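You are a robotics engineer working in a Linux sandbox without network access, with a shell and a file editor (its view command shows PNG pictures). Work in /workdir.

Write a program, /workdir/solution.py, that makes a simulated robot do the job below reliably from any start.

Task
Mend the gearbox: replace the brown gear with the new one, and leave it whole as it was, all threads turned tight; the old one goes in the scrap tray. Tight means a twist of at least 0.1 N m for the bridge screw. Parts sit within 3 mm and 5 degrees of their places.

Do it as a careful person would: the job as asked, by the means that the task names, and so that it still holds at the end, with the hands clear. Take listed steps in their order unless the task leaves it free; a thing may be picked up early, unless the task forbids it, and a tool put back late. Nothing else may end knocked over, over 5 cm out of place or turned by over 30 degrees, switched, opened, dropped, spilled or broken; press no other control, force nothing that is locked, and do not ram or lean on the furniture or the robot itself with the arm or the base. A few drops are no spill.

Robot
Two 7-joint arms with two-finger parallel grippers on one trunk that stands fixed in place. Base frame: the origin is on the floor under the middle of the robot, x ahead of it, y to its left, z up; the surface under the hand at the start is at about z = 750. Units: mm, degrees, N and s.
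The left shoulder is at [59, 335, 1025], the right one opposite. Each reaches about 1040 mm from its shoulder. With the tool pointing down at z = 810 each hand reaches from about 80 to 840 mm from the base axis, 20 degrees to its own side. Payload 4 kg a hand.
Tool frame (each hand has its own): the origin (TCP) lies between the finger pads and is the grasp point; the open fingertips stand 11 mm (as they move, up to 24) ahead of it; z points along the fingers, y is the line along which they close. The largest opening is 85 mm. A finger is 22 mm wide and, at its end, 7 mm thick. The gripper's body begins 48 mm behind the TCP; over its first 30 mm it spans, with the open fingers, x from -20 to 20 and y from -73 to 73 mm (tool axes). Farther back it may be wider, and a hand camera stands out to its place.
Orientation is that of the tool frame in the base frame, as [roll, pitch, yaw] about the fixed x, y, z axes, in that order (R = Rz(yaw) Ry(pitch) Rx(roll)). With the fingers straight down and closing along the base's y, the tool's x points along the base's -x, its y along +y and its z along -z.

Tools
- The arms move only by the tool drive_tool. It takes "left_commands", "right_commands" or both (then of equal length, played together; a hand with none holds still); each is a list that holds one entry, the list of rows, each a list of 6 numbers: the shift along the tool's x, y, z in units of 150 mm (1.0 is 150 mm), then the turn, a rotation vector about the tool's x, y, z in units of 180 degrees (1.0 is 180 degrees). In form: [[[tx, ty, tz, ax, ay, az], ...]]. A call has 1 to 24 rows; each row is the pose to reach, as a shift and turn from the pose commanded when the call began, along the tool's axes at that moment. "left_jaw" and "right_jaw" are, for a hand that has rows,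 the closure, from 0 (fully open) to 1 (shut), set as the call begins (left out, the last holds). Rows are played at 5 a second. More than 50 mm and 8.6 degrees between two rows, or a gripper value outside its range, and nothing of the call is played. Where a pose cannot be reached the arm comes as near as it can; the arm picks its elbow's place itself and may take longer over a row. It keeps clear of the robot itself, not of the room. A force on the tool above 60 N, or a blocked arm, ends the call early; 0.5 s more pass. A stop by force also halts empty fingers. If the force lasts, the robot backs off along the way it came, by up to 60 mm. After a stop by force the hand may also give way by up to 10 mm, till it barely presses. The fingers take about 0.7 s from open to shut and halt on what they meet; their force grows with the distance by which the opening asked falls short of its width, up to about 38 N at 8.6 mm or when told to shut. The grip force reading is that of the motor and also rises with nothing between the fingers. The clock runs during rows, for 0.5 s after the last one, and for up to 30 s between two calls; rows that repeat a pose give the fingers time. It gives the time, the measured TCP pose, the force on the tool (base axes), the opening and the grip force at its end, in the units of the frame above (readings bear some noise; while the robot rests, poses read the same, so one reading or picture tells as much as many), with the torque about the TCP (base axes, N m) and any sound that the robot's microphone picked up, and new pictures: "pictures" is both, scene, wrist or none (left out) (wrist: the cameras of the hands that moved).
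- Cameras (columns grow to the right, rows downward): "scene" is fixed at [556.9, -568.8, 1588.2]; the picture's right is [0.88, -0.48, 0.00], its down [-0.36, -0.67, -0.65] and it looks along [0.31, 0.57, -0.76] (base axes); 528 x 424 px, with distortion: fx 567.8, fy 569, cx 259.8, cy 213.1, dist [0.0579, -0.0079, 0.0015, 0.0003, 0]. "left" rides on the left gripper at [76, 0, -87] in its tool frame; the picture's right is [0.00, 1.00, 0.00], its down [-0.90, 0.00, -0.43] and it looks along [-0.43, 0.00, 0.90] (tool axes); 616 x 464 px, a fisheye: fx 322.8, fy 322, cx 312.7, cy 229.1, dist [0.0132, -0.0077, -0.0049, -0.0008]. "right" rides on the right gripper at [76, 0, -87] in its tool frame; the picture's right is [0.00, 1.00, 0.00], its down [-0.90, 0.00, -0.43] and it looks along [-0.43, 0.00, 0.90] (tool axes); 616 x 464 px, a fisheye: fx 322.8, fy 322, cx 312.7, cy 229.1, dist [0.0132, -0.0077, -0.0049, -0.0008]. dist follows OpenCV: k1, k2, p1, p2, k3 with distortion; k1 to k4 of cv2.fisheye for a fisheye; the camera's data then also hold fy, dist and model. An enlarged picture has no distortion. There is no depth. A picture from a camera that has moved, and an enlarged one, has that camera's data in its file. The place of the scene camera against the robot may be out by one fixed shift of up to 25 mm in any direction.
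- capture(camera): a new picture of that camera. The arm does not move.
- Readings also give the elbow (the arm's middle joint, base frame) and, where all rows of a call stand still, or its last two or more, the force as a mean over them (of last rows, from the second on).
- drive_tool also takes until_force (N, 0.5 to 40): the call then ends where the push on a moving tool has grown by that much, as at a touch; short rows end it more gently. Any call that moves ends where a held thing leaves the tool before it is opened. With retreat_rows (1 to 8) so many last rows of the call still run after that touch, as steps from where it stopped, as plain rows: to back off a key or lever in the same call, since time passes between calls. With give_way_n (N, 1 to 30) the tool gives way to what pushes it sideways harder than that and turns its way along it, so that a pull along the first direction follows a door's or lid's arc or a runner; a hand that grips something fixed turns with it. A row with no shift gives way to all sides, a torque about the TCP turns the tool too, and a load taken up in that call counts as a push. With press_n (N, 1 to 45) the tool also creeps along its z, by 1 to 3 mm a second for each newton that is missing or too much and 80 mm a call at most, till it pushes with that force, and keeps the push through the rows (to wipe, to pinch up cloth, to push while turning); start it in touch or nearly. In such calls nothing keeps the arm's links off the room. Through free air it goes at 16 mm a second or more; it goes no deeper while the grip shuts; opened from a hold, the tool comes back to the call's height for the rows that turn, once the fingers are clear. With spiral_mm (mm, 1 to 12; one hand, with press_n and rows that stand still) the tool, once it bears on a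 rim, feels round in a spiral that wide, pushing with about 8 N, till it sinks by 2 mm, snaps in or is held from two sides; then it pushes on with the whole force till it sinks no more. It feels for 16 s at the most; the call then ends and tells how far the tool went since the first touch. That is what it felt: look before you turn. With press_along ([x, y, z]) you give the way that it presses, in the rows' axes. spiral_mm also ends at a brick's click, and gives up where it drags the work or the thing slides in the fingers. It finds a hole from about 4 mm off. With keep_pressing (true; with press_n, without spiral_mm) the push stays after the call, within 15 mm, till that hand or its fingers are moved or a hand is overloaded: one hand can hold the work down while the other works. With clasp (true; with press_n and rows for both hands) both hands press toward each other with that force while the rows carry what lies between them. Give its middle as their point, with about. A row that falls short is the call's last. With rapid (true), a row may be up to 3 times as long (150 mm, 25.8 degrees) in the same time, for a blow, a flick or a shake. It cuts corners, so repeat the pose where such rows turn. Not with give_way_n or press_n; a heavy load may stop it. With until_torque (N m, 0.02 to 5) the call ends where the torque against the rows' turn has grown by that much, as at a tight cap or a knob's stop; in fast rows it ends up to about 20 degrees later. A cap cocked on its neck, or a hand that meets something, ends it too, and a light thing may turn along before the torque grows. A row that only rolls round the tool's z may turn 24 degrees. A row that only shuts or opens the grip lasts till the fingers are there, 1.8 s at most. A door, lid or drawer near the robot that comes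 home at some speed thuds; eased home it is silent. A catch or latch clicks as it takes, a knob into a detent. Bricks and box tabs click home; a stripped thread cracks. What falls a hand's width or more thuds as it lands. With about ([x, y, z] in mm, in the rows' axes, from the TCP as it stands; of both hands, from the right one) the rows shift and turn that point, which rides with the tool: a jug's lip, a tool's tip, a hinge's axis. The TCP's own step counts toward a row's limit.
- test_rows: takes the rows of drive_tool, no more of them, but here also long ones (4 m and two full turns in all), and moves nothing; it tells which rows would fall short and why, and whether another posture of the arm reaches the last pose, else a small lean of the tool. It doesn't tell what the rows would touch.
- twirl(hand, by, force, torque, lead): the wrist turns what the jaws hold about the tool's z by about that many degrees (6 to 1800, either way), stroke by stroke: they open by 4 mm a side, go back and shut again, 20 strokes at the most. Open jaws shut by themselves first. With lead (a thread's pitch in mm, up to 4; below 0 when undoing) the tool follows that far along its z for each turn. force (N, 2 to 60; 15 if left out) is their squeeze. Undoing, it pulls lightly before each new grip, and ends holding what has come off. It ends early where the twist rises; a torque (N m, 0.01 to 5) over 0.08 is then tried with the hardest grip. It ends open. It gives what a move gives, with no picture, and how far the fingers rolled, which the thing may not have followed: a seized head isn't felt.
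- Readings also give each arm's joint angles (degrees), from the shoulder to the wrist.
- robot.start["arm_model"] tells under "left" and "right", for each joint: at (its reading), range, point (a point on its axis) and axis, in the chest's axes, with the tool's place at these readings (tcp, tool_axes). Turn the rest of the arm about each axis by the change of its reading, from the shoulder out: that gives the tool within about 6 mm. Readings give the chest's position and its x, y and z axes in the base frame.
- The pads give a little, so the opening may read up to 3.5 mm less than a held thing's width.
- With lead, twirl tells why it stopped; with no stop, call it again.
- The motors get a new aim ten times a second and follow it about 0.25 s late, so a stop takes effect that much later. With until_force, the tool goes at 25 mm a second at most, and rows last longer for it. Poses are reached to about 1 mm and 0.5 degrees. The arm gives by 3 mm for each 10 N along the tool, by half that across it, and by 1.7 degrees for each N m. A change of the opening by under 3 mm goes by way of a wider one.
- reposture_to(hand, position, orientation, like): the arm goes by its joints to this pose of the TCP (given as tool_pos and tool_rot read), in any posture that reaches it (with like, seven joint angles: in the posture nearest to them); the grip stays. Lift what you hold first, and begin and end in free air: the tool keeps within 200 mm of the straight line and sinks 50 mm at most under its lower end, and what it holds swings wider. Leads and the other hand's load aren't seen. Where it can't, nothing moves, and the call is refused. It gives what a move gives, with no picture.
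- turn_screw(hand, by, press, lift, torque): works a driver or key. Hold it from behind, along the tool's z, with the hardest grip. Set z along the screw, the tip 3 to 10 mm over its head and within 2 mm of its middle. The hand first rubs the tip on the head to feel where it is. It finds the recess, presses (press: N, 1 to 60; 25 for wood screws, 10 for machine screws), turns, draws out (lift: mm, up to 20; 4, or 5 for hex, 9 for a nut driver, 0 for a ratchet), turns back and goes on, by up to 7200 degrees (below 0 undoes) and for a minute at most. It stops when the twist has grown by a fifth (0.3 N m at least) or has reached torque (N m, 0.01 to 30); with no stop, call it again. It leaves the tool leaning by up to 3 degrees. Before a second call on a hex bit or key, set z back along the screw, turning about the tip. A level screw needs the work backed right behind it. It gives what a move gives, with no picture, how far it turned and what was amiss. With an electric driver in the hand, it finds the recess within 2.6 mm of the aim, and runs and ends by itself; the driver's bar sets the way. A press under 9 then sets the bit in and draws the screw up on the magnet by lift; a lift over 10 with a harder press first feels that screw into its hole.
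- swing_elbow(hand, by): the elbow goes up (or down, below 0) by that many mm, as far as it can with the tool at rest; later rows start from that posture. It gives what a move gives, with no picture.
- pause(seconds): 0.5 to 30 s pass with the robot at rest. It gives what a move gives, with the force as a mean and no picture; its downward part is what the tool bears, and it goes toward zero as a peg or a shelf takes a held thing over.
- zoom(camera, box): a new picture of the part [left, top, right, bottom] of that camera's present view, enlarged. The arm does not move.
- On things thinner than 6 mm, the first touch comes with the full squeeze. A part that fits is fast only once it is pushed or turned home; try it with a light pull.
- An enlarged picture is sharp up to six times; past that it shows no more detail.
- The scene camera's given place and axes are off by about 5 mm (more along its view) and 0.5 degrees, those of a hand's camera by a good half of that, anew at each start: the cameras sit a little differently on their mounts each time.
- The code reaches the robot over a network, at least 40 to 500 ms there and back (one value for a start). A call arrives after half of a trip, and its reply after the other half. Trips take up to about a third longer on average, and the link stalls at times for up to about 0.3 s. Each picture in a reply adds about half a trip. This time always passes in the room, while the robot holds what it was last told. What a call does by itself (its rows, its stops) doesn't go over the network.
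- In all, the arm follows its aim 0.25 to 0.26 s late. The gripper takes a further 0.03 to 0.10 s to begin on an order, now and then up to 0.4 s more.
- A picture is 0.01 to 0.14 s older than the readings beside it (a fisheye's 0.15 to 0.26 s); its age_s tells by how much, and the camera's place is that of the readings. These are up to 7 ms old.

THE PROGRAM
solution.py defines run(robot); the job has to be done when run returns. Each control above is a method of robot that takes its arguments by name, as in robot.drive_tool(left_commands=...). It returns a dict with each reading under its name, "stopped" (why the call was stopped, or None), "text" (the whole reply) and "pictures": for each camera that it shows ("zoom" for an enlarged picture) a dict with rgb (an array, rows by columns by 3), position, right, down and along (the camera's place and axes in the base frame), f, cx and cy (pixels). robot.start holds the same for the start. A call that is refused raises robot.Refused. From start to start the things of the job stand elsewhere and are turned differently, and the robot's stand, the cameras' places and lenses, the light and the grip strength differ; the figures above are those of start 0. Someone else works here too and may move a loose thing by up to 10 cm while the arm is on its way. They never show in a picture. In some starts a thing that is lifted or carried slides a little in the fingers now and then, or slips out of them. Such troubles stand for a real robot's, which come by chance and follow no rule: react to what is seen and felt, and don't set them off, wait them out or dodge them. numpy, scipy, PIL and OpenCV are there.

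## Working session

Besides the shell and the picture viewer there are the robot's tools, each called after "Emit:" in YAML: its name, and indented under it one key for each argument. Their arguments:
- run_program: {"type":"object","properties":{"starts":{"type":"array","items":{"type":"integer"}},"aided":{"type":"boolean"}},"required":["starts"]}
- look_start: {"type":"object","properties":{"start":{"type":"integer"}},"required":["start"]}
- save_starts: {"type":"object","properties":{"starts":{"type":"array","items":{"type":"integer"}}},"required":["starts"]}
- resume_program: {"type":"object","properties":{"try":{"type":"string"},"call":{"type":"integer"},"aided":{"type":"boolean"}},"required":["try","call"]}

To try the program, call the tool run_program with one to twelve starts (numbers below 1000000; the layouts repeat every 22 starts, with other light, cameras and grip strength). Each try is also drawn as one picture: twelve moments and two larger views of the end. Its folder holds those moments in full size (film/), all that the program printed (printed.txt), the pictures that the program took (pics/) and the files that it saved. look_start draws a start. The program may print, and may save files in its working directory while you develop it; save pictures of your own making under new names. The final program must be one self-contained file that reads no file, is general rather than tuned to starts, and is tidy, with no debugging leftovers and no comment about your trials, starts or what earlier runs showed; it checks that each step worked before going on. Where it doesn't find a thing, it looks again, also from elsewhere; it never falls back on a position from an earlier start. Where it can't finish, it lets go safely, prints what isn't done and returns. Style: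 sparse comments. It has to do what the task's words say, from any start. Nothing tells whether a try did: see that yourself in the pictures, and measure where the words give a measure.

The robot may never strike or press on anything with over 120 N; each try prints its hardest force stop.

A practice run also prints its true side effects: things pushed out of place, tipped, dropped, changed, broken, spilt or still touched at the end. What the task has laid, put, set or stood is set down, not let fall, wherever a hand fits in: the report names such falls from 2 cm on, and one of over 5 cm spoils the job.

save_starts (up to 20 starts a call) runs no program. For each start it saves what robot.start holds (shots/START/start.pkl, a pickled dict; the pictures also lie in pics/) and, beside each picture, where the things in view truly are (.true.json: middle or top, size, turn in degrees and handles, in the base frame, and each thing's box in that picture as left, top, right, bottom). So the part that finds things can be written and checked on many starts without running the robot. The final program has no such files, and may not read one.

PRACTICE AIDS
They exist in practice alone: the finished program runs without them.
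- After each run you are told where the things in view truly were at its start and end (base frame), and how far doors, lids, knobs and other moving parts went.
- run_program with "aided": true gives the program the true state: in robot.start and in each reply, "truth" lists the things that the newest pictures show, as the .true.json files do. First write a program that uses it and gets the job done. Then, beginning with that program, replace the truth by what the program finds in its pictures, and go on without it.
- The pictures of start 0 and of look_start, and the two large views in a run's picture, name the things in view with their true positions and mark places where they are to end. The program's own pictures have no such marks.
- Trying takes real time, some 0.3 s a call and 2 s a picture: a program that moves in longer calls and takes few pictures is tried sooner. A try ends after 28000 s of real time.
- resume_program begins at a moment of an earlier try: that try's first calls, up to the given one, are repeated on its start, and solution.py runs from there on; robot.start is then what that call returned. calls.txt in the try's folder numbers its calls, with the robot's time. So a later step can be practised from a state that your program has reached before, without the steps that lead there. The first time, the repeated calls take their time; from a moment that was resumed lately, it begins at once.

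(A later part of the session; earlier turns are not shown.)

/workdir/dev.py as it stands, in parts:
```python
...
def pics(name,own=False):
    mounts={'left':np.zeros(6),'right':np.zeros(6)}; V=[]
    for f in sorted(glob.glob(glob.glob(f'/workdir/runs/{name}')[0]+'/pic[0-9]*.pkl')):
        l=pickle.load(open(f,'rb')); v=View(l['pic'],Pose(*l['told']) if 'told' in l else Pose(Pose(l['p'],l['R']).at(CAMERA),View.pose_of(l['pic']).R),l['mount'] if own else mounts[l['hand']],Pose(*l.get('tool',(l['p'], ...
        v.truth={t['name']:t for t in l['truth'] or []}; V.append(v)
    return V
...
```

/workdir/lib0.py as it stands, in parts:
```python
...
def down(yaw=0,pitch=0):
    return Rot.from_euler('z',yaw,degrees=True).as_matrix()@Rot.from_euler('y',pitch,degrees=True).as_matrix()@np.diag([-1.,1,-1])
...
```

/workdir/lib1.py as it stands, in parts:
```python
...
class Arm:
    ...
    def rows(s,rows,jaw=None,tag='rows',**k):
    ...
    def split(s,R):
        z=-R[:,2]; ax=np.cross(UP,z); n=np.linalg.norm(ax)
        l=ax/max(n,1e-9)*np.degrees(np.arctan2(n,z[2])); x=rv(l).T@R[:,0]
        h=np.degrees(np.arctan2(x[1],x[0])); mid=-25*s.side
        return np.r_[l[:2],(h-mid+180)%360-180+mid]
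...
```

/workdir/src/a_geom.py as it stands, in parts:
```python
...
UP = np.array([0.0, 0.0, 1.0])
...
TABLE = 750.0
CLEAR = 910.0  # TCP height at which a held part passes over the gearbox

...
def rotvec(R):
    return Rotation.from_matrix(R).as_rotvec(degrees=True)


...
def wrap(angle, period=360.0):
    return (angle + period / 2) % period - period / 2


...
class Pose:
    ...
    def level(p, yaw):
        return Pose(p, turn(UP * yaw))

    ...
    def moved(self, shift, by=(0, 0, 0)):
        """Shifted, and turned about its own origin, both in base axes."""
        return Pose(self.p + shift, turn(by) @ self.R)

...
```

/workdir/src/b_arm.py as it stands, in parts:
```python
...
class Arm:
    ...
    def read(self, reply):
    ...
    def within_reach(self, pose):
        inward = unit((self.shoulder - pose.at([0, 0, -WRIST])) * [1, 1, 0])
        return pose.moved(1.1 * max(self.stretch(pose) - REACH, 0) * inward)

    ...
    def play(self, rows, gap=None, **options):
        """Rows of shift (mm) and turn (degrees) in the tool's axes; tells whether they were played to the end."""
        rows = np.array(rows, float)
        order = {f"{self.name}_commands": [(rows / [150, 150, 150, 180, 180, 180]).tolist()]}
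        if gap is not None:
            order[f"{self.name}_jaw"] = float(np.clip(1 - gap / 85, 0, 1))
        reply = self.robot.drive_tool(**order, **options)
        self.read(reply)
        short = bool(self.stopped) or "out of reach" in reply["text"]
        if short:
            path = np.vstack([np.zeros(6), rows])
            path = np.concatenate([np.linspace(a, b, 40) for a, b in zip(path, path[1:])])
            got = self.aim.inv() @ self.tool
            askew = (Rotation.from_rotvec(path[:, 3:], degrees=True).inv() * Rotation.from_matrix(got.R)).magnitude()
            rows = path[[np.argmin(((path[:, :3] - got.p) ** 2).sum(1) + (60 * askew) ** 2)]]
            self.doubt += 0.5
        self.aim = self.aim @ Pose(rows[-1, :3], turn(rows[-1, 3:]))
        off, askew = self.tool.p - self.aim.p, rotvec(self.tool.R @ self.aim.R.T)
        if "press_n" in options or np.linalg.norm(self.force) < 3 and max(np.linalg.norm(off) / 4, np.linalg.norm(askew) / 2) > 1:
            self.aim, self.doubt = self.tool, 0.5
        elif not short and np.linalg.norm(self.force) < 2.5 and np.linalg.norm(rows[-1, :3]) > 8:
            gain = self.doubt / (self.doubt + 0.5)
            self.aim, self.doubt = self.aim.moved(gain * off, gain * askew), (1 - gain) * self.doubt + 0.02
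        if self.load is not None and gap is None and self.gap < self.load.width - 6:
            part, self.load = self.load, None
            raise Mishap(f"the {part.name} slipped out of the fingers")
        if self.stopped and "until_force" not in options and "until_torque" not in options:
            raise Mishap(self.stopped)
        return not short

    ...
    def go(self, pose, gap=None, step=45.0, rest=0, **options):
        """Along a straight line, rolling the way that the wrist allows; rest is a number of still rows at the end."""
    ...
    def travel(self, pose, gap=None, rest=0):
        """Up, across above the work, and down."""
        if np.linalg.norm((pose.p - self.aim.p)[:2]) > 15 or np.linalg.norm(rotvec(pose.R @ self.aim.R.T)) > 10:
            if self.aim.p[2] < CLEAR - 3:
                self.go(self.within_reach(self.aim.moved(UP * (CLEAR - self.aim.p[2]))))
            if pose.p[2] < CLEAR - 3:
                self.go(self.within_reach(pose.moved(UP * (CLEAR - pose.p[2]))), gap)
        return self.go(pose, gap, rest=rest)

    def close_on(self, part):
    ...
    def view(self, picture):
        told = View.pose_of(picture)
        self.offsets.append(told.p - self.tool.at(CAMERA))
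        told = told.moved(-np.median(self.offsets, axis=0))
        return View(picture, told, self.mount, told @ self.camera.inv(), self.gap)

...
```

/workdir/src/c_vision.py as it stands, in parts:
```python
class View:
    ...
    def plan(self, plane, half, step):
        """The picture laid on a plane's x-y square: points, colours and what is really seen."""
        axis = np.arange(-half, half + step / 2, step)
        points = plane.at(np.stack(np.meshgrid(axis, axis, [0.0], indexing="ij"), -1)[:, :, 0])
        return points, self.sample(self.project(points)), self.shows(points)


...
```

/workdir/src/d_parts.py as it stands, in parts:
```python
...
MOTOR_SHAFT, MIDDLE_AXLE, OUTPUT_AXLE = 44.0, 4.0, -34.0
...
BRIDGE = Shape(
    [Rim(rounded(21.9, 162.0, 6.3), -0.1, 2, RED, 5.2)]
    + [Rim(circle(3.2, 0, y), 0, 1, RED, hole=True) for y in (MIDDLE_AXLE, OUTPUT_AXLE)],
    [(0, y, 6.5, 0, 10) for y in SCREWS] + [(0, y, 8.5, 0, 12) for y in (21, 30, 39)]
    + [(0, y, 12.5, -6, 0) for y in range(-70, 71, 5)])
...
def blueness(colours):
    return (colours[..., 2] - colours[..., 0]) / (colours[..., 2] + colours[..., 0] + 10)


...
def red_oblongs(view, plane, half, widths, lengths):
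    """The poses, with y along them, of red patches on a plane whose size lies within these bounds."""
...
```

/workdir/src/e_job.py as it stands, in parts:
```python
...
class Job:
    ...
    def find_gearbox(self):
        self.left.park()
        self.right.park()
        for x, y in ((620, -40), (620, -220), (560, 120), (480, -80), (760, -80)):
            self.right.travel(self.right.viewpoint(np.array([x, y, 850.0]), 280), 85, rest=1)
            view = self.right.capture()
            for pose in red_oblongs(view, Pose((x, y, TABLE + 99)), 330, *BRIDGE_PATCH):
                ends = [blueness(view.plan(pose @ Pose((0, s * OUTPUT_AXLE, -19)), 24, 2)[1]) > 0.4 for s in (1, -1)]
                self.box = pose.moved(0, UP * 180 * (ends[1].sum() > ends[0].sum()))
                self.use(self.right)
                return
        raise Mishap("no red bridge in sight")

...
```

View /workdir/v/a.png

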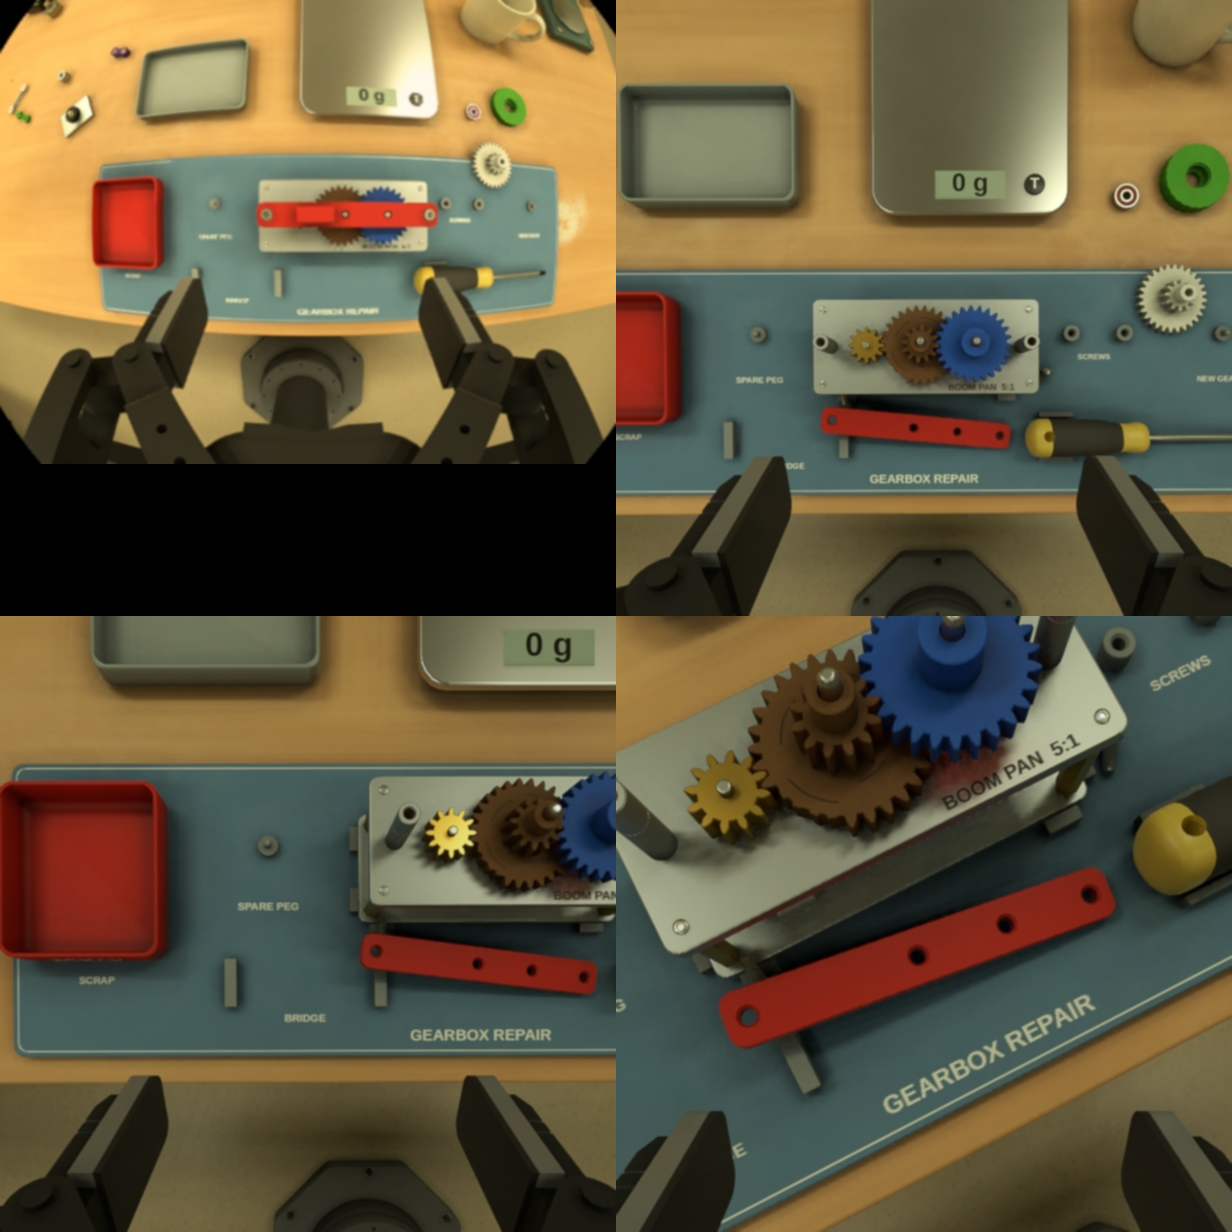

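```bash
cd /workdir && python - <<'P'
import re,glob,numpy as np
np.set_printoptions(precision=1,suppress=True,linewidth=200)
num=lambda s:np.array([float(x) for x in re.findall(r'-?\d+\.?\d*',s)])
for d in sorted(glob.glob('runs/027_*')+glob.glob('runs/032_*')):
    t=open(d+'/log.txt').read(); out=[]
    for st,key in (('STEP 6 ','locate_gear new'),('STEP 7 ','locate_gear blue'),('STEP 8 ','fit BRIDGE')):
        for part in t.split(st)[1:]:
            part=part.split('STEP')[0]
            for l in part.split('\n'):
                if key in l and 'in tool' in l:
                    v=num(l.split('in tool')[1])
                    if v[2]<48 and v[2]>0:
                        tilt=num(re.search(r'tilt \[(.*?)\]',l).group(1))
                        out.append(f"{key.split()[1][0]}{v}t{np.hypot(*tilt):.0f}")
    print(d[5:],' '.join(out))
P
python - <<'P'
exec(open('/workdir/dev.py').read())
import glob
for d in sorted(glob.glob('/workdir/runs/032_*')):
    v=pics(d.split('/')[-1])[0]
    for pose in red_oblongs(v,Pose((620,-40,849)),330,(15,42),(135,190)):
        pose=Pose.level(pose.p,wrap(pose.yaw,180))
        b=[blueness(v.plan(pose @ Pose((0, s * OUTPUT_AXLE, -19)), 24, 2)[1]) for s in (1,-1)]
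        print(d[-3:],pose.p,[(x>0.4).sum() for x in b],[np.percentile(x,80).round(2) for x in b])
P
```

```text
027_start100 n[-4.5  0.1 35.4]t0 b[-3.   0.4 34.5]t1 B[-11.6   0.5  11.3]t1
027_start101 
027_start102 n[-5.4 -0.2 35.6]t1 b[-3.4  0.1 34.1]t1 B[-11.1   0.1  11.6]t0
027_start103 n[-4.8  0.  34.6]t1 b[-3.5  0.2 37.8]t2 B[-11.3   0.1  12.7]t0
027_start104 n[-5.4  0.1 35.2]t0 b[-5.3  0.7 34.7]t0 B[-11.1   0.5  13.3]t0
027_start105 n[-5.5  0.1 34.5]t0 b[-7.2 -0.2 35.1]t1 B[-10.   -0.1  11.4]t0
027_start106 n[-3.9 -0.  33.6]t0 b[-2.5  0.3 35.4]t1 B[-11.6   0.3  12.4]t1 B[-12.1   0.4  13. ]t4 B[-12.5   0.3  13.9]t3
027_start107 n[-5.8 -0.  35.2]t1 b[-3.7  0.4 36.3]t1 B[-11.8   0.4  11. ]t1
027_start108 n[-4.5 -0.1 34.4]t0 b[-7.5  0.2 36.1]t0 B[-10.5   0.2  11.6]t1
027_start109 n[-3.1 -0.3 36. ]t0 b[-4.3 -0.1 35.3]t1 B[-12.   -0.1  12.3]t0
027_start110 n[-3.7 -0.3 36.1]t1 b[-2.4 -0.3 34.4]t1 B[-11.7  -0.3  11.4]t1
027_start20 n[-3.6 -0.1 36.3]t0 b[-7.9  0.4 36.1]t1 B[-9.9  0.5 11.8]t0
032_start101 n[-6.   0.  34.8]t1 b[-4.3  0.1 35.3]t1 B[-11.2   0.2  11.3]t0
032_start111 n[-1.6 -0.7 33.2]t3 b[-2.9 -0.2 34.7]t1 B[-12.1  -0.1  12. ]t0
032_start112 n[-5.7 -0.  37. ]t0 b[-6.6  0.5 34.5]t1 B[-12.3   0.3  12.3]t0
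032_start113 n[-4.4  0.  33.8]t0 b[-3.9  0.5 36.4]t1 B[-10.9   0.3  11.3]t0
032_start114 
032_start115 
032_start116 n[-5.8 -0.4 34.9]t0 b[-5.3  0.  34.4]t1 B[-11.    0.    9.1]t0
032_start117 n[-2.4 -0.1 34.2]t0 b[-6.8  0.2 36.6]t1 B[-10.5   0.4  11.4]t1
032_start118 n[-4.2 -0.2 36.3]t0 b[-3.1  0.3 34.8]t1 B[-11.8   0.2  12.1]t0
032_start119 n[-6.1 -0.3 34.3]t1 b[-5.   0.1 34.7]t1 B[-12.9   0.2  12.5]t1 B[-13.8   0.2  14.4]t7
032_start120 n[-4.  -0.3 35. ]t1 b[-3.  -0.  34.4]t1 b[-3.  -0.  34.4]t0 B[-12.7  -0.   12.2]t0
032_start121 n[-3.3 -0.7 36. ]t1 n[-3.8 -0.8 36.6]t0 n[-4.  -0.8 36.8]t0 b[-4.4  0.2 33.8]t1 b[-4.7  0.2 34.2]t0 B[-10.5   0.1  11.8]t0
101 [ 646.  -122.5  849. ] [np.int64(90), np.int64(0)] [np.float32(0.33), np.float32(-0.13)]
111 [643.5 -21.  849. ] [np.int64(78), np.int64(0)] [np.float32(0.3), np.float32(-0.14)]
112 [693.23  82.03 849.  ] [np.int64(87), np.int64(0)] [np.float32(0.37), np.float32(-0.23)]
113 [692.05 -22.94 849.  ] [np.int64(122), np.int64(0)] [np.float32(0.4), np.float32(-0.23)]
114 [597.5 -71.  849. ] [np.int64(0), np.int64(0)] [np.float32(0.25), np.float32(-0.18)]
115 [695.22  24.52 849.  ] [np.int64(21), np.int64(0)] [np.float32(0.32), np.float32(-0.29)]
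116 [648. -25. 849.] [np.int64(91), np.int64(0)] [np.float32(0.31), np.float32(-0.14)]
117 [692. -70. 849.] [np.int64(82), np.int64(0)] [np.float32(0.38), np.float32(-0.21)]
118 [648.4   25.49 849.  ] [np.int64(97), np.int64(0)] [np.float32(0.33), np.float32(-0.15)]
119 [692.87  77.02 849.  ] [np.int64(141), np.int64(0)] [np.float32(0.43), np.float32(-0.19)]
120 [644.   23.5 849. ] [np.int64(100), np.int64(0)] [np.float32(0.37), np.float32(-0.14)]
121 [595.   28.5 849. ] [np.int64(126), np.int64(0)] [np.float32(0.4), np.float32(-0.09)]
```

```bash
cd /workdir && python - <<'P'
import re,glob,numpy as np
np.set_printoptions(precision=1,suppress=True,linewidth=200)
num=lambda s:np.array([float(x) for x in re.findall(r'-?\d+\.?\d*',s)])
E={}
for d in sorted(glob.glob('runs/032_*')):
    L=[]
    for l in open(d+'/log.txt'):
        m=re.search(r'#(\d+) \S+ ([lr]) n(\d+) \[(.*?)\] e \[(.*?)\] \[(.*?)\] F \[(.*?)\].* q \[(.*?)\] (.*)',l)
        if m: L.append((int(m[1]),m[2],int(m[3]),num(m[4]),num(m[5]),num(m[6]),num(m[7]),m[9]))
    for i,x in enumerate(L):
        if not x[4].any() and 'press_n' not in x[7]:
            prev=[y for y in L[:i] if y[1]==x[1]][-1:]
            nxt=[y for y in L[i+1:] if y[1]==x[1]][:4]
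            print(d[-3:],x[0],x[1],'n',x[2],'moved',np.linalg.norm(x[3]-prev[0][3]).round() if prev else '', x[7][:50].strip(),'| prev',prev[0][4] if prev else '',prev[0][7][:12] if prev else '','next',*[y[4] for y in nxt])
P
```

```text
101 53 r n 6 moved 2.0  | prev [ 1.2 -0.4  3.4] {'until_torq next [ 0.8 -1.5 -0.1] [ 0.1 -1.8  0.1] [-0.7 -1.  -0. ] [-0.1 -0.2 -0.2]
101 80 r n 10 moved 436.0  | prev [-0.3 -0.3  0.3]   next [-0.8  0.6 -1.2] [-0.8 -0.5  1.3] [1.1 0.2 1.1] [ 0.8 -0.5 -0.2]
101 113 l n 5 moved 207.0  | prev [ 0.4 -0.4 -0.7]   next [ 1.3  0.1 -0.2] [ 1.3 -0.2  0.4] [ 1.6  0.8 -0.1] [ 1.6  0.8 -0.1]
101 140 l n 8 moved 347.0  | prev [-1.1 -1.6 -1.6]   next [-0.1 -0.4 -1.9] [0.7 0.9 1.7] [-0.8 -0.3  0.5] [-0.4 -0.5 -0.3]
101 195 l n 1 moved 35.0  | prev [ 0.1 -0.   3.4]   next [ 0.3  0.2 -0.9] [ 0.7  1.9 -0.2] [-0.4  0.7 -0.5] [0.1 1.7 0.8]
101 219 r n 12 moved 443.0  | prev [-1.7 -0.3  1.1]   next [ 1.  -0.7  0.7] [ 0.2 -2.3 -0.2] [ 0.  -3.1 -0.1] [ 0.5 -1.5  0. ]
101 226 r n 12 moved 433.0  | prev [-0.2  0.8  0.2]   next [-0.2  1.1  1. ] [-0.6  0.4 -1.6] [-0.1  0.6 -0. ] [ 0.8 -0.3 -0.6]
101 254 r n 1 moved 20.0  | prev [0.2 0.  3.2]   next [ 0.2 -1.2 -1.9] [-0.6  0.1 -1.6] [-0.1 -0.2 -0.5] [ 1.  -0.5 -0. ]
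101 266 r n 6 moved 11.0  | prev [0. 0. 0.] {'until_torq next [ 0.1  0.6 -0.2] [1.7 0.8 0.3] [ 1.6  0.8 -0.1] [0.5 0.2 0.4]
101 274 r n 6 moved 10.0  | prev [0. 0. 0.] {'until_torq next [ 0.5 -0.7  0.9] [ 0.8 -0.5  1.5] [ 0.1 -0.1  1.5] [ 0.3 -0.5  1.2]
111 279 r n 6 moved 12.0  | prev [0. 0. 0.] {'until_torq next [ 0.4 -0.5  0.6] [ 0.5 -0.5  0.9] [ 0.3 -0.6  0.3] [ 0.2 -0.3  0.1]
112 5 r n 11 moved 408.0  | prev [-1.2  1.2 -0.2]   next [0. 0. 0.] [ 0.1 -0.4 -0.5] [ 0.2  0.5 -1.3] [-0.9 -0.7  0.4]
112 7 r n 16 moved 168.0  | prev [0. 0. 0.]   next [ 0.1 -0.4 -0.5] [ 0.2  0.5 -1.3] [-0.9 -0.7  0.4] [-1.4 -2.1  0.3]
112 105 l n 1 moved 34.0  | prev [-0.2  0.2  0.3]   next [0. 0. 0.] [0. 0. 0.] [-0.1  0.2  0.4] [1.9 0.7 0.5]
112 106 l n 2 moved 87.0  | prev [0. 0. 0.]   next [0. 0. 0.] [-0.1  0.2  0.4] [1.9 0.7 0.5] [-0.8 -0.1 -0.6]
112 107 l n 6 moved 177.0  | prev [0. 0. 0.]   next [-0.1  0.2  0.4] [1.9 0.7 0.5] [-0.8 -0.1 -0.6] [-0.1 -0.9  0.8]
112 130 r n 7 moved 196.0  | prev [-1.4 -2.1  0.3]   next [0.7 0.6 0.2] [-0.8  1.5  1.4] [-1.5  2.3  0.6] [0.1 1.6 1. ]
112 172 l n 3 moved 17.0  | prev [ 1.  -0.1  2.1]   next [-0.4 -0.5 -0.4] [-0.5 -0.2 -0.3] [-0.8 -0.1 -3.1] [-0.6 -0.1 -0. ]
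112 227 l n 16 moved 1.0 {'until_torque': 0.3} | prev [2.7 1.2 2.2]   next [-0.5 -1.8 -0.4] [-0.1 -1.6 -0.2] [-1.4 -1.5 -0.4] [-1.5 -1.4 -0.5]
112 247 l n 8 moved 137.0  | prev [ 0.2  0.8 -0.6]   next [ 0.5 -0.1 -0.1] [ 0.7 -1.1  1.2] [-0.2 -1.3 -0.1] [ 0.3 -1.6  0.7]
112 268 l n 16 moved 5.0 {'until_torque': 0.3} ['stopped in row 6 (left han | prev [ 0.  -0.4  0. ]   next [ 0.3 -0.1  0.3] [0.4 2.  0.2] [0.4 0.8 0.6] [1.6 2.5 1. ]
113 89 l n 2 moved 94.0  | prev [ 0.   0.2 -0.5]   next [-0.5 -0.7 -1.4] [0. 0. 0.] [0. 0. 0.] [-0.8 -0.9  0.8]
113 92 l n 7 moved 189.0  | prev [-0.5 -0.7 -1.4]   next [0. 0. 0.] [-0.8 -0.9  0.8] [ 0.1  0.8 -0.6] [-0.5  0.1 -0. ]
113 94 l n 8 moved 56.0  | prev [0. 0. 0.]   next [-0.8 -0.9  0.8] [ 0.1  0.8 -0.6] [-0.5  0.1 -0. ] [ 0.7 -0.2 -0.2]
113 107 l n 7 moved 196.0  | prev [-1.7  0.5  1.4]   next [0. 0. 0.] [ 0.  -0.1 -0.1] [0.3 1.9 0.7] [-1.3 -0.1  1.4]
113 109 l n 8 moved 39.0  | prev [0. 0. 0.]   next [ 0.  -0.1 -0.1] [0.3 1.9 0.7] [-1.3 -0.1  1.4] [0.2 1.  0.8]
113 128 r n 13 moved 466.0  | prev [-2.3 -0.3  1.1]   next [ 0.6 -1.7 -0. ] [ 0.5 -0.9 -1.1] [ 0.4 -2.2 -1.2] [ 0.2 -1.6  0.8]
113 157 l n 7 moved 179.0  | prev [-2.  -1.8 -0.1]   next [ 0.4  0.5 -0.4] [0. 0. 0.] [-1.1 -0.8  0.9] [-0.1 -0.5  0.9]
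113 161 l n 4 moved 60.0  | prev [ 0.4  0.5 -0.4]   next [-1.1 -0.8  0.9] [-0.1 -0.5  0.9] [-0.2 -0.4  1.1] [-0.3 -0.6  1.7]
113 244 l n 6 moved 8.0  | prev [0. 0. 0.] {'until_torq next [-0.1  0.2  0.1] [-0.4 -0.5  0.2] [ 0.3 -0.7 -0.6] [-0.8 -0.4  0.1]
113 252 l n 6 moved 6.0  | prev [0. 0. 0.] {'until_torq next [-0.1  0.8  0.2] [ 0.1 -0.   2. ] [-0.5 -0.5  1.5] [-0.5 -0.4  1. ]
113 304 r n 6 moved 10.0  | prev [0. 0. 0.] {'until_torq next [0.2 0.3 0.5] [ 1.  -0.8  0.2] [ 1.3 -0.8  1. ] [ 1.4 -0.6  0.7]
113 312 r n 6 moved 9.0  | prev [0. 0. 0.] {'until_torq next [-0.2  0.3  0.3] [-0.1  1.  -0.1] [-0.2  0.8 -0.1] [ 0.2  1.2 -0.3]
114 81 l n 24 moved 5.0 {'until_force': 4} ['left hand out of reach, appro | prev [-3.6  1.1  0.2]  ['left hand next [0. 0. 0.] [ 0.2 -0.1 -0.2] [1.8 0.5 1.2] [-1.4 -0.  -2. ]
114 82 l n 1 moved 0.0  | prev [0. 0. 0.] {'until_forc next [ 0.2 -0.1 -0.2] [1.8 0.5 1.2] [-1.4 -0.  -2. ] [ 0.1 -0.  -0.8]
114 97 l n 24 moved 10.0 {'until_force': 4} ['left hand out of reach, appro | prev [-2.2  1.9 -0.7]  ['left hand next [0.1 0.  0. ] [ 0.2 -0.1  0.3] [0. 0. 0.] [-1.3 -0.7  1.8]
114 100 l n 12 moved 518.0  | prev [ 0.2 -0.1  0.3] {'until_forc next [-1.3 -0.7  1.8] [-0.2 -0.1  0.1] [-0.3 -0.1  0.5] [-0.5 -0.   0. ]
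114 114 l n 24 moved 9.0 {'until_force': 4} ['left hand out of reach, appro | prev [-2.6  2.  -0.7]  ['left hand next [-0.1  0.  -0.2] [ 0.  -0.5  0.2] [0. 0. 0.] [-2.1 -1.   1.3]
114 117 l n 12 moved 521.0  | prev [ 0.  -0.5  0.2] {'until_forc next [-2.1 -1.   1.3] [-0.5 -0.6  0.4] [-0.4  0.1  0.6] [ 0.2 -0.1  0.8]
114 131 l n 24 moved 10.0 {'until_force': 4} ['left hand out of reach, appro | prev [-2.4  1.9 -0.4]  ['left hand next [ 0.   0.1 -0.1] [-0.2  0.   0.1] [ 0.1 -0.8 -0.2]
115 107 l n 11 moved 1.0 {'until_force': 4} ["stopped in row 3 (left hand): | prev [11.   0.3 25. ]   next [-1.5 -0.7 -0.3] [ 0.1 -0.4 -0.3] [ 1.  -0.4  0.4] [ 0.3  0.5 -0.5]
115 131 l n 11 moved 1.0 {'until_force': 4} ["stopped in row 3 (left hand): | prev [11.  -1.6 25.7]   next [-0.6 -0.1 -0.6] [-0.1 -0.2 -0.1] [0.3 0.4 0.5] [ 0.8  0.  -0.6]
115 156 l n 1 moved 1.0  | prev [10.8 -0.9 25.7] {'until_forc next [ 0.6 -0.5 -0.5] [ 0.3 -0.7 -0.7]
116 41 l n 18 moved 485.0  | prev [-0.5  0.4 -0.8]   next [1.2 0.2 0.2] [ 0.8  0.7 -0.8] [ 1.3 -0.1  0.3] [ 0.8 -0.1  0.4]
116 133 r n 2 moved 82.0  | prev [-1.8 -1.9 -0.5]   next [0. 0. 0.] [-0.3  0.1 -0.1] [ 0.5  0.7 -0.6] [ 0.5  0.7 -0.2]
116 134 r n 4 moved 63.0  | prev [0. 0. 0.]   next [-0.3  0.1 -0.1] [ 0.5  0.7 -0.6] [ 0.5  0.7 -0.2] [ 0.1  0.5 -1. ]
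116 157 l n 13 moved 489.0  | prev [ 1.6  1.5 -1.4]   next [0. 0. 0.] [ 0.7 -0.5 -0.1] [ 1.5 -0.2 -0.3] [ 0.6  0.7 -1.2]
116 159 l n 6 moved 177.0  | prev [0. 0. 0.]   next [ 0.7 -0.5 -0.1] [ 1.5 -0.2 -0.3] [ 0.6  0.7 -1.2] [ 1.1 -0.1  0.2]
116 186 l n 4 moved 78.0  | prev [ 0.1 -2.  -0.9]   next [0.4 0.3 0.2] [0.2 2.4 0.6] [0.2 2.3 0.6] [0.1 1.2 0.1]
116 210 l n 4 moved 74.0  | prev [0.1 0.3 0.8]   next [ 1.   0.1 -0.9] [ 0.1  0.1 -2.2] [ 0.   0.1 -1.8] [ 0.2  0.1 -2.5]
116 271 r n 11 moved 396.0  | prev [-1.1 -2.2 -0.8]   next [-0.  -0.5 -0.6] [ 1.   0.  -0.6] [ 1.7 -1.  -0.1] [ 1.9 -0.7 -0.2]
116 295 r n 8 moved 1.0  | prev [ 1.4 -1.2  3.2] {'until_torq next [ 0.1 -0.3  0. ] [ 0.1  0.3 -0.3] [ 0.4 -0.2 -0.2] [ 0.3 -0.4 -0.1]
116 316 r n 10 moved 447.0  | prev [-0.3  0.5 -2.3]   next
117 40 r n 6 moved 138.0  | prev [-0.5 -0.7  0.5]   next [ 0.5 -0.   1.2] [0.2 0.4 1.9] [ 0.7 -0.1  0. ] [0.8 0.8 1.3]
117 189 l n 3 moved 105.0  | prev [ 0.6  0.4 -0.5] {'until_forc next [0. 0. 0.] [-0.3  0.9 -0.3] [-0.5  0.4 -0.7] [0.1 0.1 3. ]
117 190 l n 4 moved 142.0  | prev [0. 0. 0.]   next [-0.3  0.9 -0.3] [-0.5  0.4 -0.7] [0.1 0.1 3. ] [0.1 0.2 2.9]
119 13 r n 13 moved 556.0  | prev [-0.5  0.3  0.1]   next [0. 0. 0.] [0. 0. 0.] [0. 0. 0.] [-0.1 -1.3  0. ]
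119 105 l n 1 moved 31.0  | prev [-0.2 -1.5 -0.1]   next [0. 0. 0.] [0. 0. 0.] [0. 0. 0.] [0.3 0.2 0.8]
119 106 l n 2 moved 91.0  | prev [0. 0. 0.]   next [0. 0. 0.] [0. 0. 0.] [0.3 0.2 0.8] [-0.4  0.4 -0.4]
119 107 l n 7 moved 198.0  | prev [0. 0. 0.]   next [0. 0. 0.] [0.3 0.2 0.8] [-0.4  0.4 -0.4] [-0.1  0.5  0.4]
119 109 l n 8 moved 42.0  | prev [0. 0. 0.]   next [0.3 0.2 0.8] [-0.4  0.4 -0.4] [-0.1  0.5  0.4] [ 0.1 -0.7  0. ]
119 118 l n 2 moved 86.0  | prev [2.4 0.4 0.6]   next [0. 0. 0.] [-0.5  1.5  0.3] [-1.   0.8  0.1] [-0.9  0.2  0.2]
119 119 l n 6 moved 28.0 {'until_force': 5} | prev [0. 0. 0.]   next [-0.5  1.5  0.3] [-1.   0.8  0.1] [-0.9  0.2  0.2] [0.1 0.1 1. ]
119 127 l n 6 moved 230.0  | prev [0.7 0.5 0.3]   next [-0.9  0.5  0.8] [-1.2 -1.6  1.4] [ 0.8  1.5 -2. ] [ 0.  -0.1 -1.4]
119 128 r n 15 moved 558.0  | prev [0. 0. 0.]   next [0. 0. 0.] [0. 0. 0.] [-0.1 -1.3  0. ] [-0.4  0.6  0.1]
119 130 r n 7 moved 199.0  | prev [0. 0. 0.]   next [0. 0. 0.] [-0.1 -1.3  0. ] [-0.4  0.6  0.1] [-0.7  0.3 -1. ]
119 133 r n 4 moved 113.0  | prev [0. 0. 0.]   next [-0.1 -1.3  0. ] [-0.4  0.6  0.1] [-0.7  0.3 -1. ] [-0.6  0.4 -0.5]
119 141 r n 3 moved 94.0  | prev [-0.8 -0.1 -1.1]   next [-0.2  0.8  0.7] [ 0.9  1.8 -0. ] [-0.1  2.7 -0.4] [ 0.   2.6 -0.3]
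119 194 l n 4 moved 148.0  | prev [-1.7 -0.5  1.5]   next [ 0.9 -0.1 -0.3] [ 0.8  1.8 -0.9] [ 0.8  1.7 -1.1] [ 0.8  1.7 -0.9]
120 74 l n 6 moved 147.0  | prev [-0.8 -0.2 -0.7]   next [ 0.2 -1.5 -1.3] [-0.  -1.1 -0.6] [-0.2 -0.2 -0.8] [-0.2 -0.2 -0.6]
120 107 l n 7 moved 202.0  | prev [-0.2 -0.6 -0.1]   next [0. 0. 0.] [-1.   0.9  1.2] [ 0.9 -1.5 -0.8] [ 1.2 -1.2  0.3]
120 109 l n 8 moved 57.0  | prev [0. 0. 0.]   next [-1.   0.9  1.2] [ 0.9 -1.5 -0.8] [ 1.2 -1.2  0.3] [ 0.8 -0.8  0.1]
120 123 l n 2 moved 74.0  | prev [0.4 0.7 0.2]   next [0.6 0.1 0.3] [0. 0. 0.] [ 0.7 -0.6 -0.4] [0.  2.4 0.1]
120 127 l n 6 moved 227.0  | prev [0.6 0.1 0.3]   next [ 0.7 -0.6 -0.4] [0.  2.4 0.1] [0.1 1.1 0.3] [0.3 0.3 0.1]
120 142 r n 7 moved 210.0  | prev [ 1.  -1.4  0.9]   next [-0.3  0.9 -0.8] [-0.6  1.8 -0.1] [-0.6  1.8 -0.2] [-0.6  1.8 -0.2]
120 152 r n 1 moved 32.0  | prev [0.3 2.2 0. ]   next [ 0.1 -0.6 -0.1] [ 0.1 -0.6  1.4] [ 0.9 -1.5  2.2] [ 0.6 -1.7  1.7]
120 201 l n 6 moved 159.0  | prev [ 0.  -2.  -1.5]   next [0. 0. 0.] [ 0.4 -0.1  0.5] [ 0.3  0.3 -0.3] [-0.8 -0.5 -0.3]
120 203 l n 13 moved 59.0  | prev [0. 0. 0.]   next [ 0.4 -0.1  0.5] [ 0.3  0.3 -0.3] [-0.8 -0.5 -0.3] [-1.  -0.3  0.4]
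120 310 r n 11 moved 497.0  | prev [-0.4  0.8 -1.3]   next
121 40 r n 11 moved 429.0  | prev [-0.5  0.4 -0.6]   next [-0.9 -0.2  1.2] [0. 0. 0.] [ 0.9  1.5 -0.1] [1.6 0.4 0.5]
121 123 l n 2 moved 80.0  | prev [-0.4  0.2 -0.4]   next [0. 0. 0.] [ 0.4  0.8 -0.3] [-0.4  1.   0.5] [0. 0. 0.]
121 124 l n 4 moved 36.0  | prev [0. 0. 0.]   next [ 0.4  0.8 -0.3] [-0.4  1.   0.5] [0. 0. 0.] [ 0.4 -1.5 -0.4]
121 130 r n 7 moved 194.0  | prev [-0.9 -0.2  1.2]   next [ 0.9  1.5 -0.1] [1.6 0.4 0.5] [ 1.4 -0.5  1.4] [-1.1  1.1  1.7]
121 141 r n 3 moved 95.0  | prev [-0.9 -0.2  1.5]   next [-0.5 -1.1  0.2] [-0.1 -0.1 -1.1] [ 0.2 -1.1 -1.3] [ 0.3 -1.2 -1.4]
121 169 r n 11 moved 483.0  | prev [ 0.6  0.7 -1. ]   next [-0.2 -1.5  0.6] [-0.2 -0.7  0.8] [ 0.   0.6 -0.7] [ 0.1  1.4 -0. ]
121 172 l n 7 moved 185.0  | prev [-0.4  1.   0.5]   next [ 0.4 -1.5 -0.4] [-0.  -0.2 -0.5] [-0.  -0.   0.1] [ 0.1 -0.8 -0.5]
121 298 r n 6 moved 15.0  | prev [0. 0. 0.] {'until_torq next [ 1.1  0.2 -0.1] [ 1.4  0.1 -1.2] [ 1.1  0.1 -1. ] [ 0.6 -0.3 -0.2]
121 306 r n 6 moved 15.0  | prev [0. 0. 0.] {'until_torq next [-0.1  0.7 -0.2] [-0.2 -0.6 -0.4] [-0.1 -0.7 -0.8] [-0.6 -0.6 -0.9]
121 319 r n 11 moved 482.0  | prev [ 1.  -0.1 -0. ]   next
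```

```bash
cd /workdir && python - <<'P'
def sub(f,a,b):
    s=open(f).read(); assert s.count(a)==1,(f,a,s.count(a)); open(f,'w').write(s.replace(a,b))
J='src/e_job.py'; B='src/b_arm.py'
sub(J,'''                ends = [blueness(view.plan(pose @ Pose((0, s * OUTPUT_AXLE, -19)), 24, 2)[1]) > 0.4 for s in (1, -1)]
                self.box = pose.moved(0, UP * 180 * (ends[1].sum() > ends[0].sum()))
''','''                self.box = max(pose, pose.moved(0, UP * 180), key=lambda p: np.percentile(
                    blueness(view.plan(p @ Pose((0, OUTPUT_AXLE, -19)), 24, 2)[1]), 80))
''')
sub(B,'''        short = bool(self.stopped) or "out of reach" in reply["text"]
        if short:
            path = np.vstack([np.zeros(6), rows])
''','''        short = bool(self.stopped) or "out of reach" in reply["text"]
        path = np.vstack([np.zeros(6), rows])
        scatter = 0.5 + (np.diff(path[:, :3], axis=0) ** 2).sum(1).max() / 400  # the arm swings out after fast rows
        if short:
''')
sub(B,'''        if "press_n" in options or np.linalg.norm(self.force) < 3 and max(np.linalg.norm(off) / 4, np.linalg.norm(askew) / 2) > 1:
            self.aim, self.doubt = self.tool, 0.5
        elif not short and np.linalg.norm(self.force) < 2.5 and np.linalg.norm(rows[-1, :3]) > 8:
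            gain = self.doubt / (self.doubt + 0.5)
''','''        free = np.linalg.norm(self.force) < 2.7
        if "press_n" in options or free and max(np.linalg.norm(off), 2 * np.linalg.norm(askew)) > 4 + scatter:
            self.aim, self.doubt = self.tool, 2 * scatter
        elif free and not short and np.linalg.norm(rows[-1, :3]) > 8:
            gain = self.doubt / (self.doubt + scatter)
''')
sub(B,'''        """Up, across above the work, and down."""
        if np.linalg.norm((pose.p - self.aim.p)[:2]) > 15 or np.linalg.norm(rotvec(pose.R @ self.aim.R.T)) > 10:
            if self.aim.p[2] < CLEAR - 3:
                self.go(self.within_reach(self.aim.moved(UP * (CLEAR - self.aim.p[2]))))
            if pose.p[2] < CLEAR - 3:
                self.go(self.within_reach(pose.moved(UP * (CLEAR - pose.p[2]))), gap)
        return self.go(pose, gap, rest=rest)
''','''        """Up, across above the work, and down; with a load gently, and no higher than it needs."""
        height, step = (CLEAR, 45) if self.load is None else (self.box.p[2] + 20 + self.aim.p[2] - (self.aim @ self.held).p[2], 25)
        if np.linalg.norm((pose.p - self.aim.p)[:2]) > 15 or np.linalg.norm(rotvec(pose.R @ self.aim.R.T)) > 10:
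            if self.aim.p[2] < height - 3:
                self.go(self.within_reach(self.aim.moved(UP * (height - self.aim.p[2]))), step=step)
            if pose.p[2] < height - 3:
                self.go(self.within_reach(pose.moved(UP * (height - pose.p[2]))), gap, step)
        return self.go(pose, gap, step, rest)
''')
sub('src/a_geom.py','CLEAR = 910.0  # TCP height at which a held part passes over the gearbox','CLEAR = 910.0  # TCP height at which a hand passes over the work')
P
grep -n "close_on\|arm.held" src/*.py
```

```text
src/b_arm.py:132:    def close_on(self, part):
src/e_job.py:280:        arm.close_on(gear)
src/e_job.py:281:        held = arm.held = arm.tool.inv() @ pose
src/e_job.py:419:        arm.close_on(BRIDGE)
src/e_job.py:420:        held = arm.held = arm.tool.inv() @ pose
src/e_job.py:466:            self.set_down(BRIDGE, self.rests, arm.held)
src/e_job.py:468:            self.lay_gear(arm.load, self.places[NEW].p if arm.load is NEW else self.free_spot(arm.load.radius), arm.held)
```

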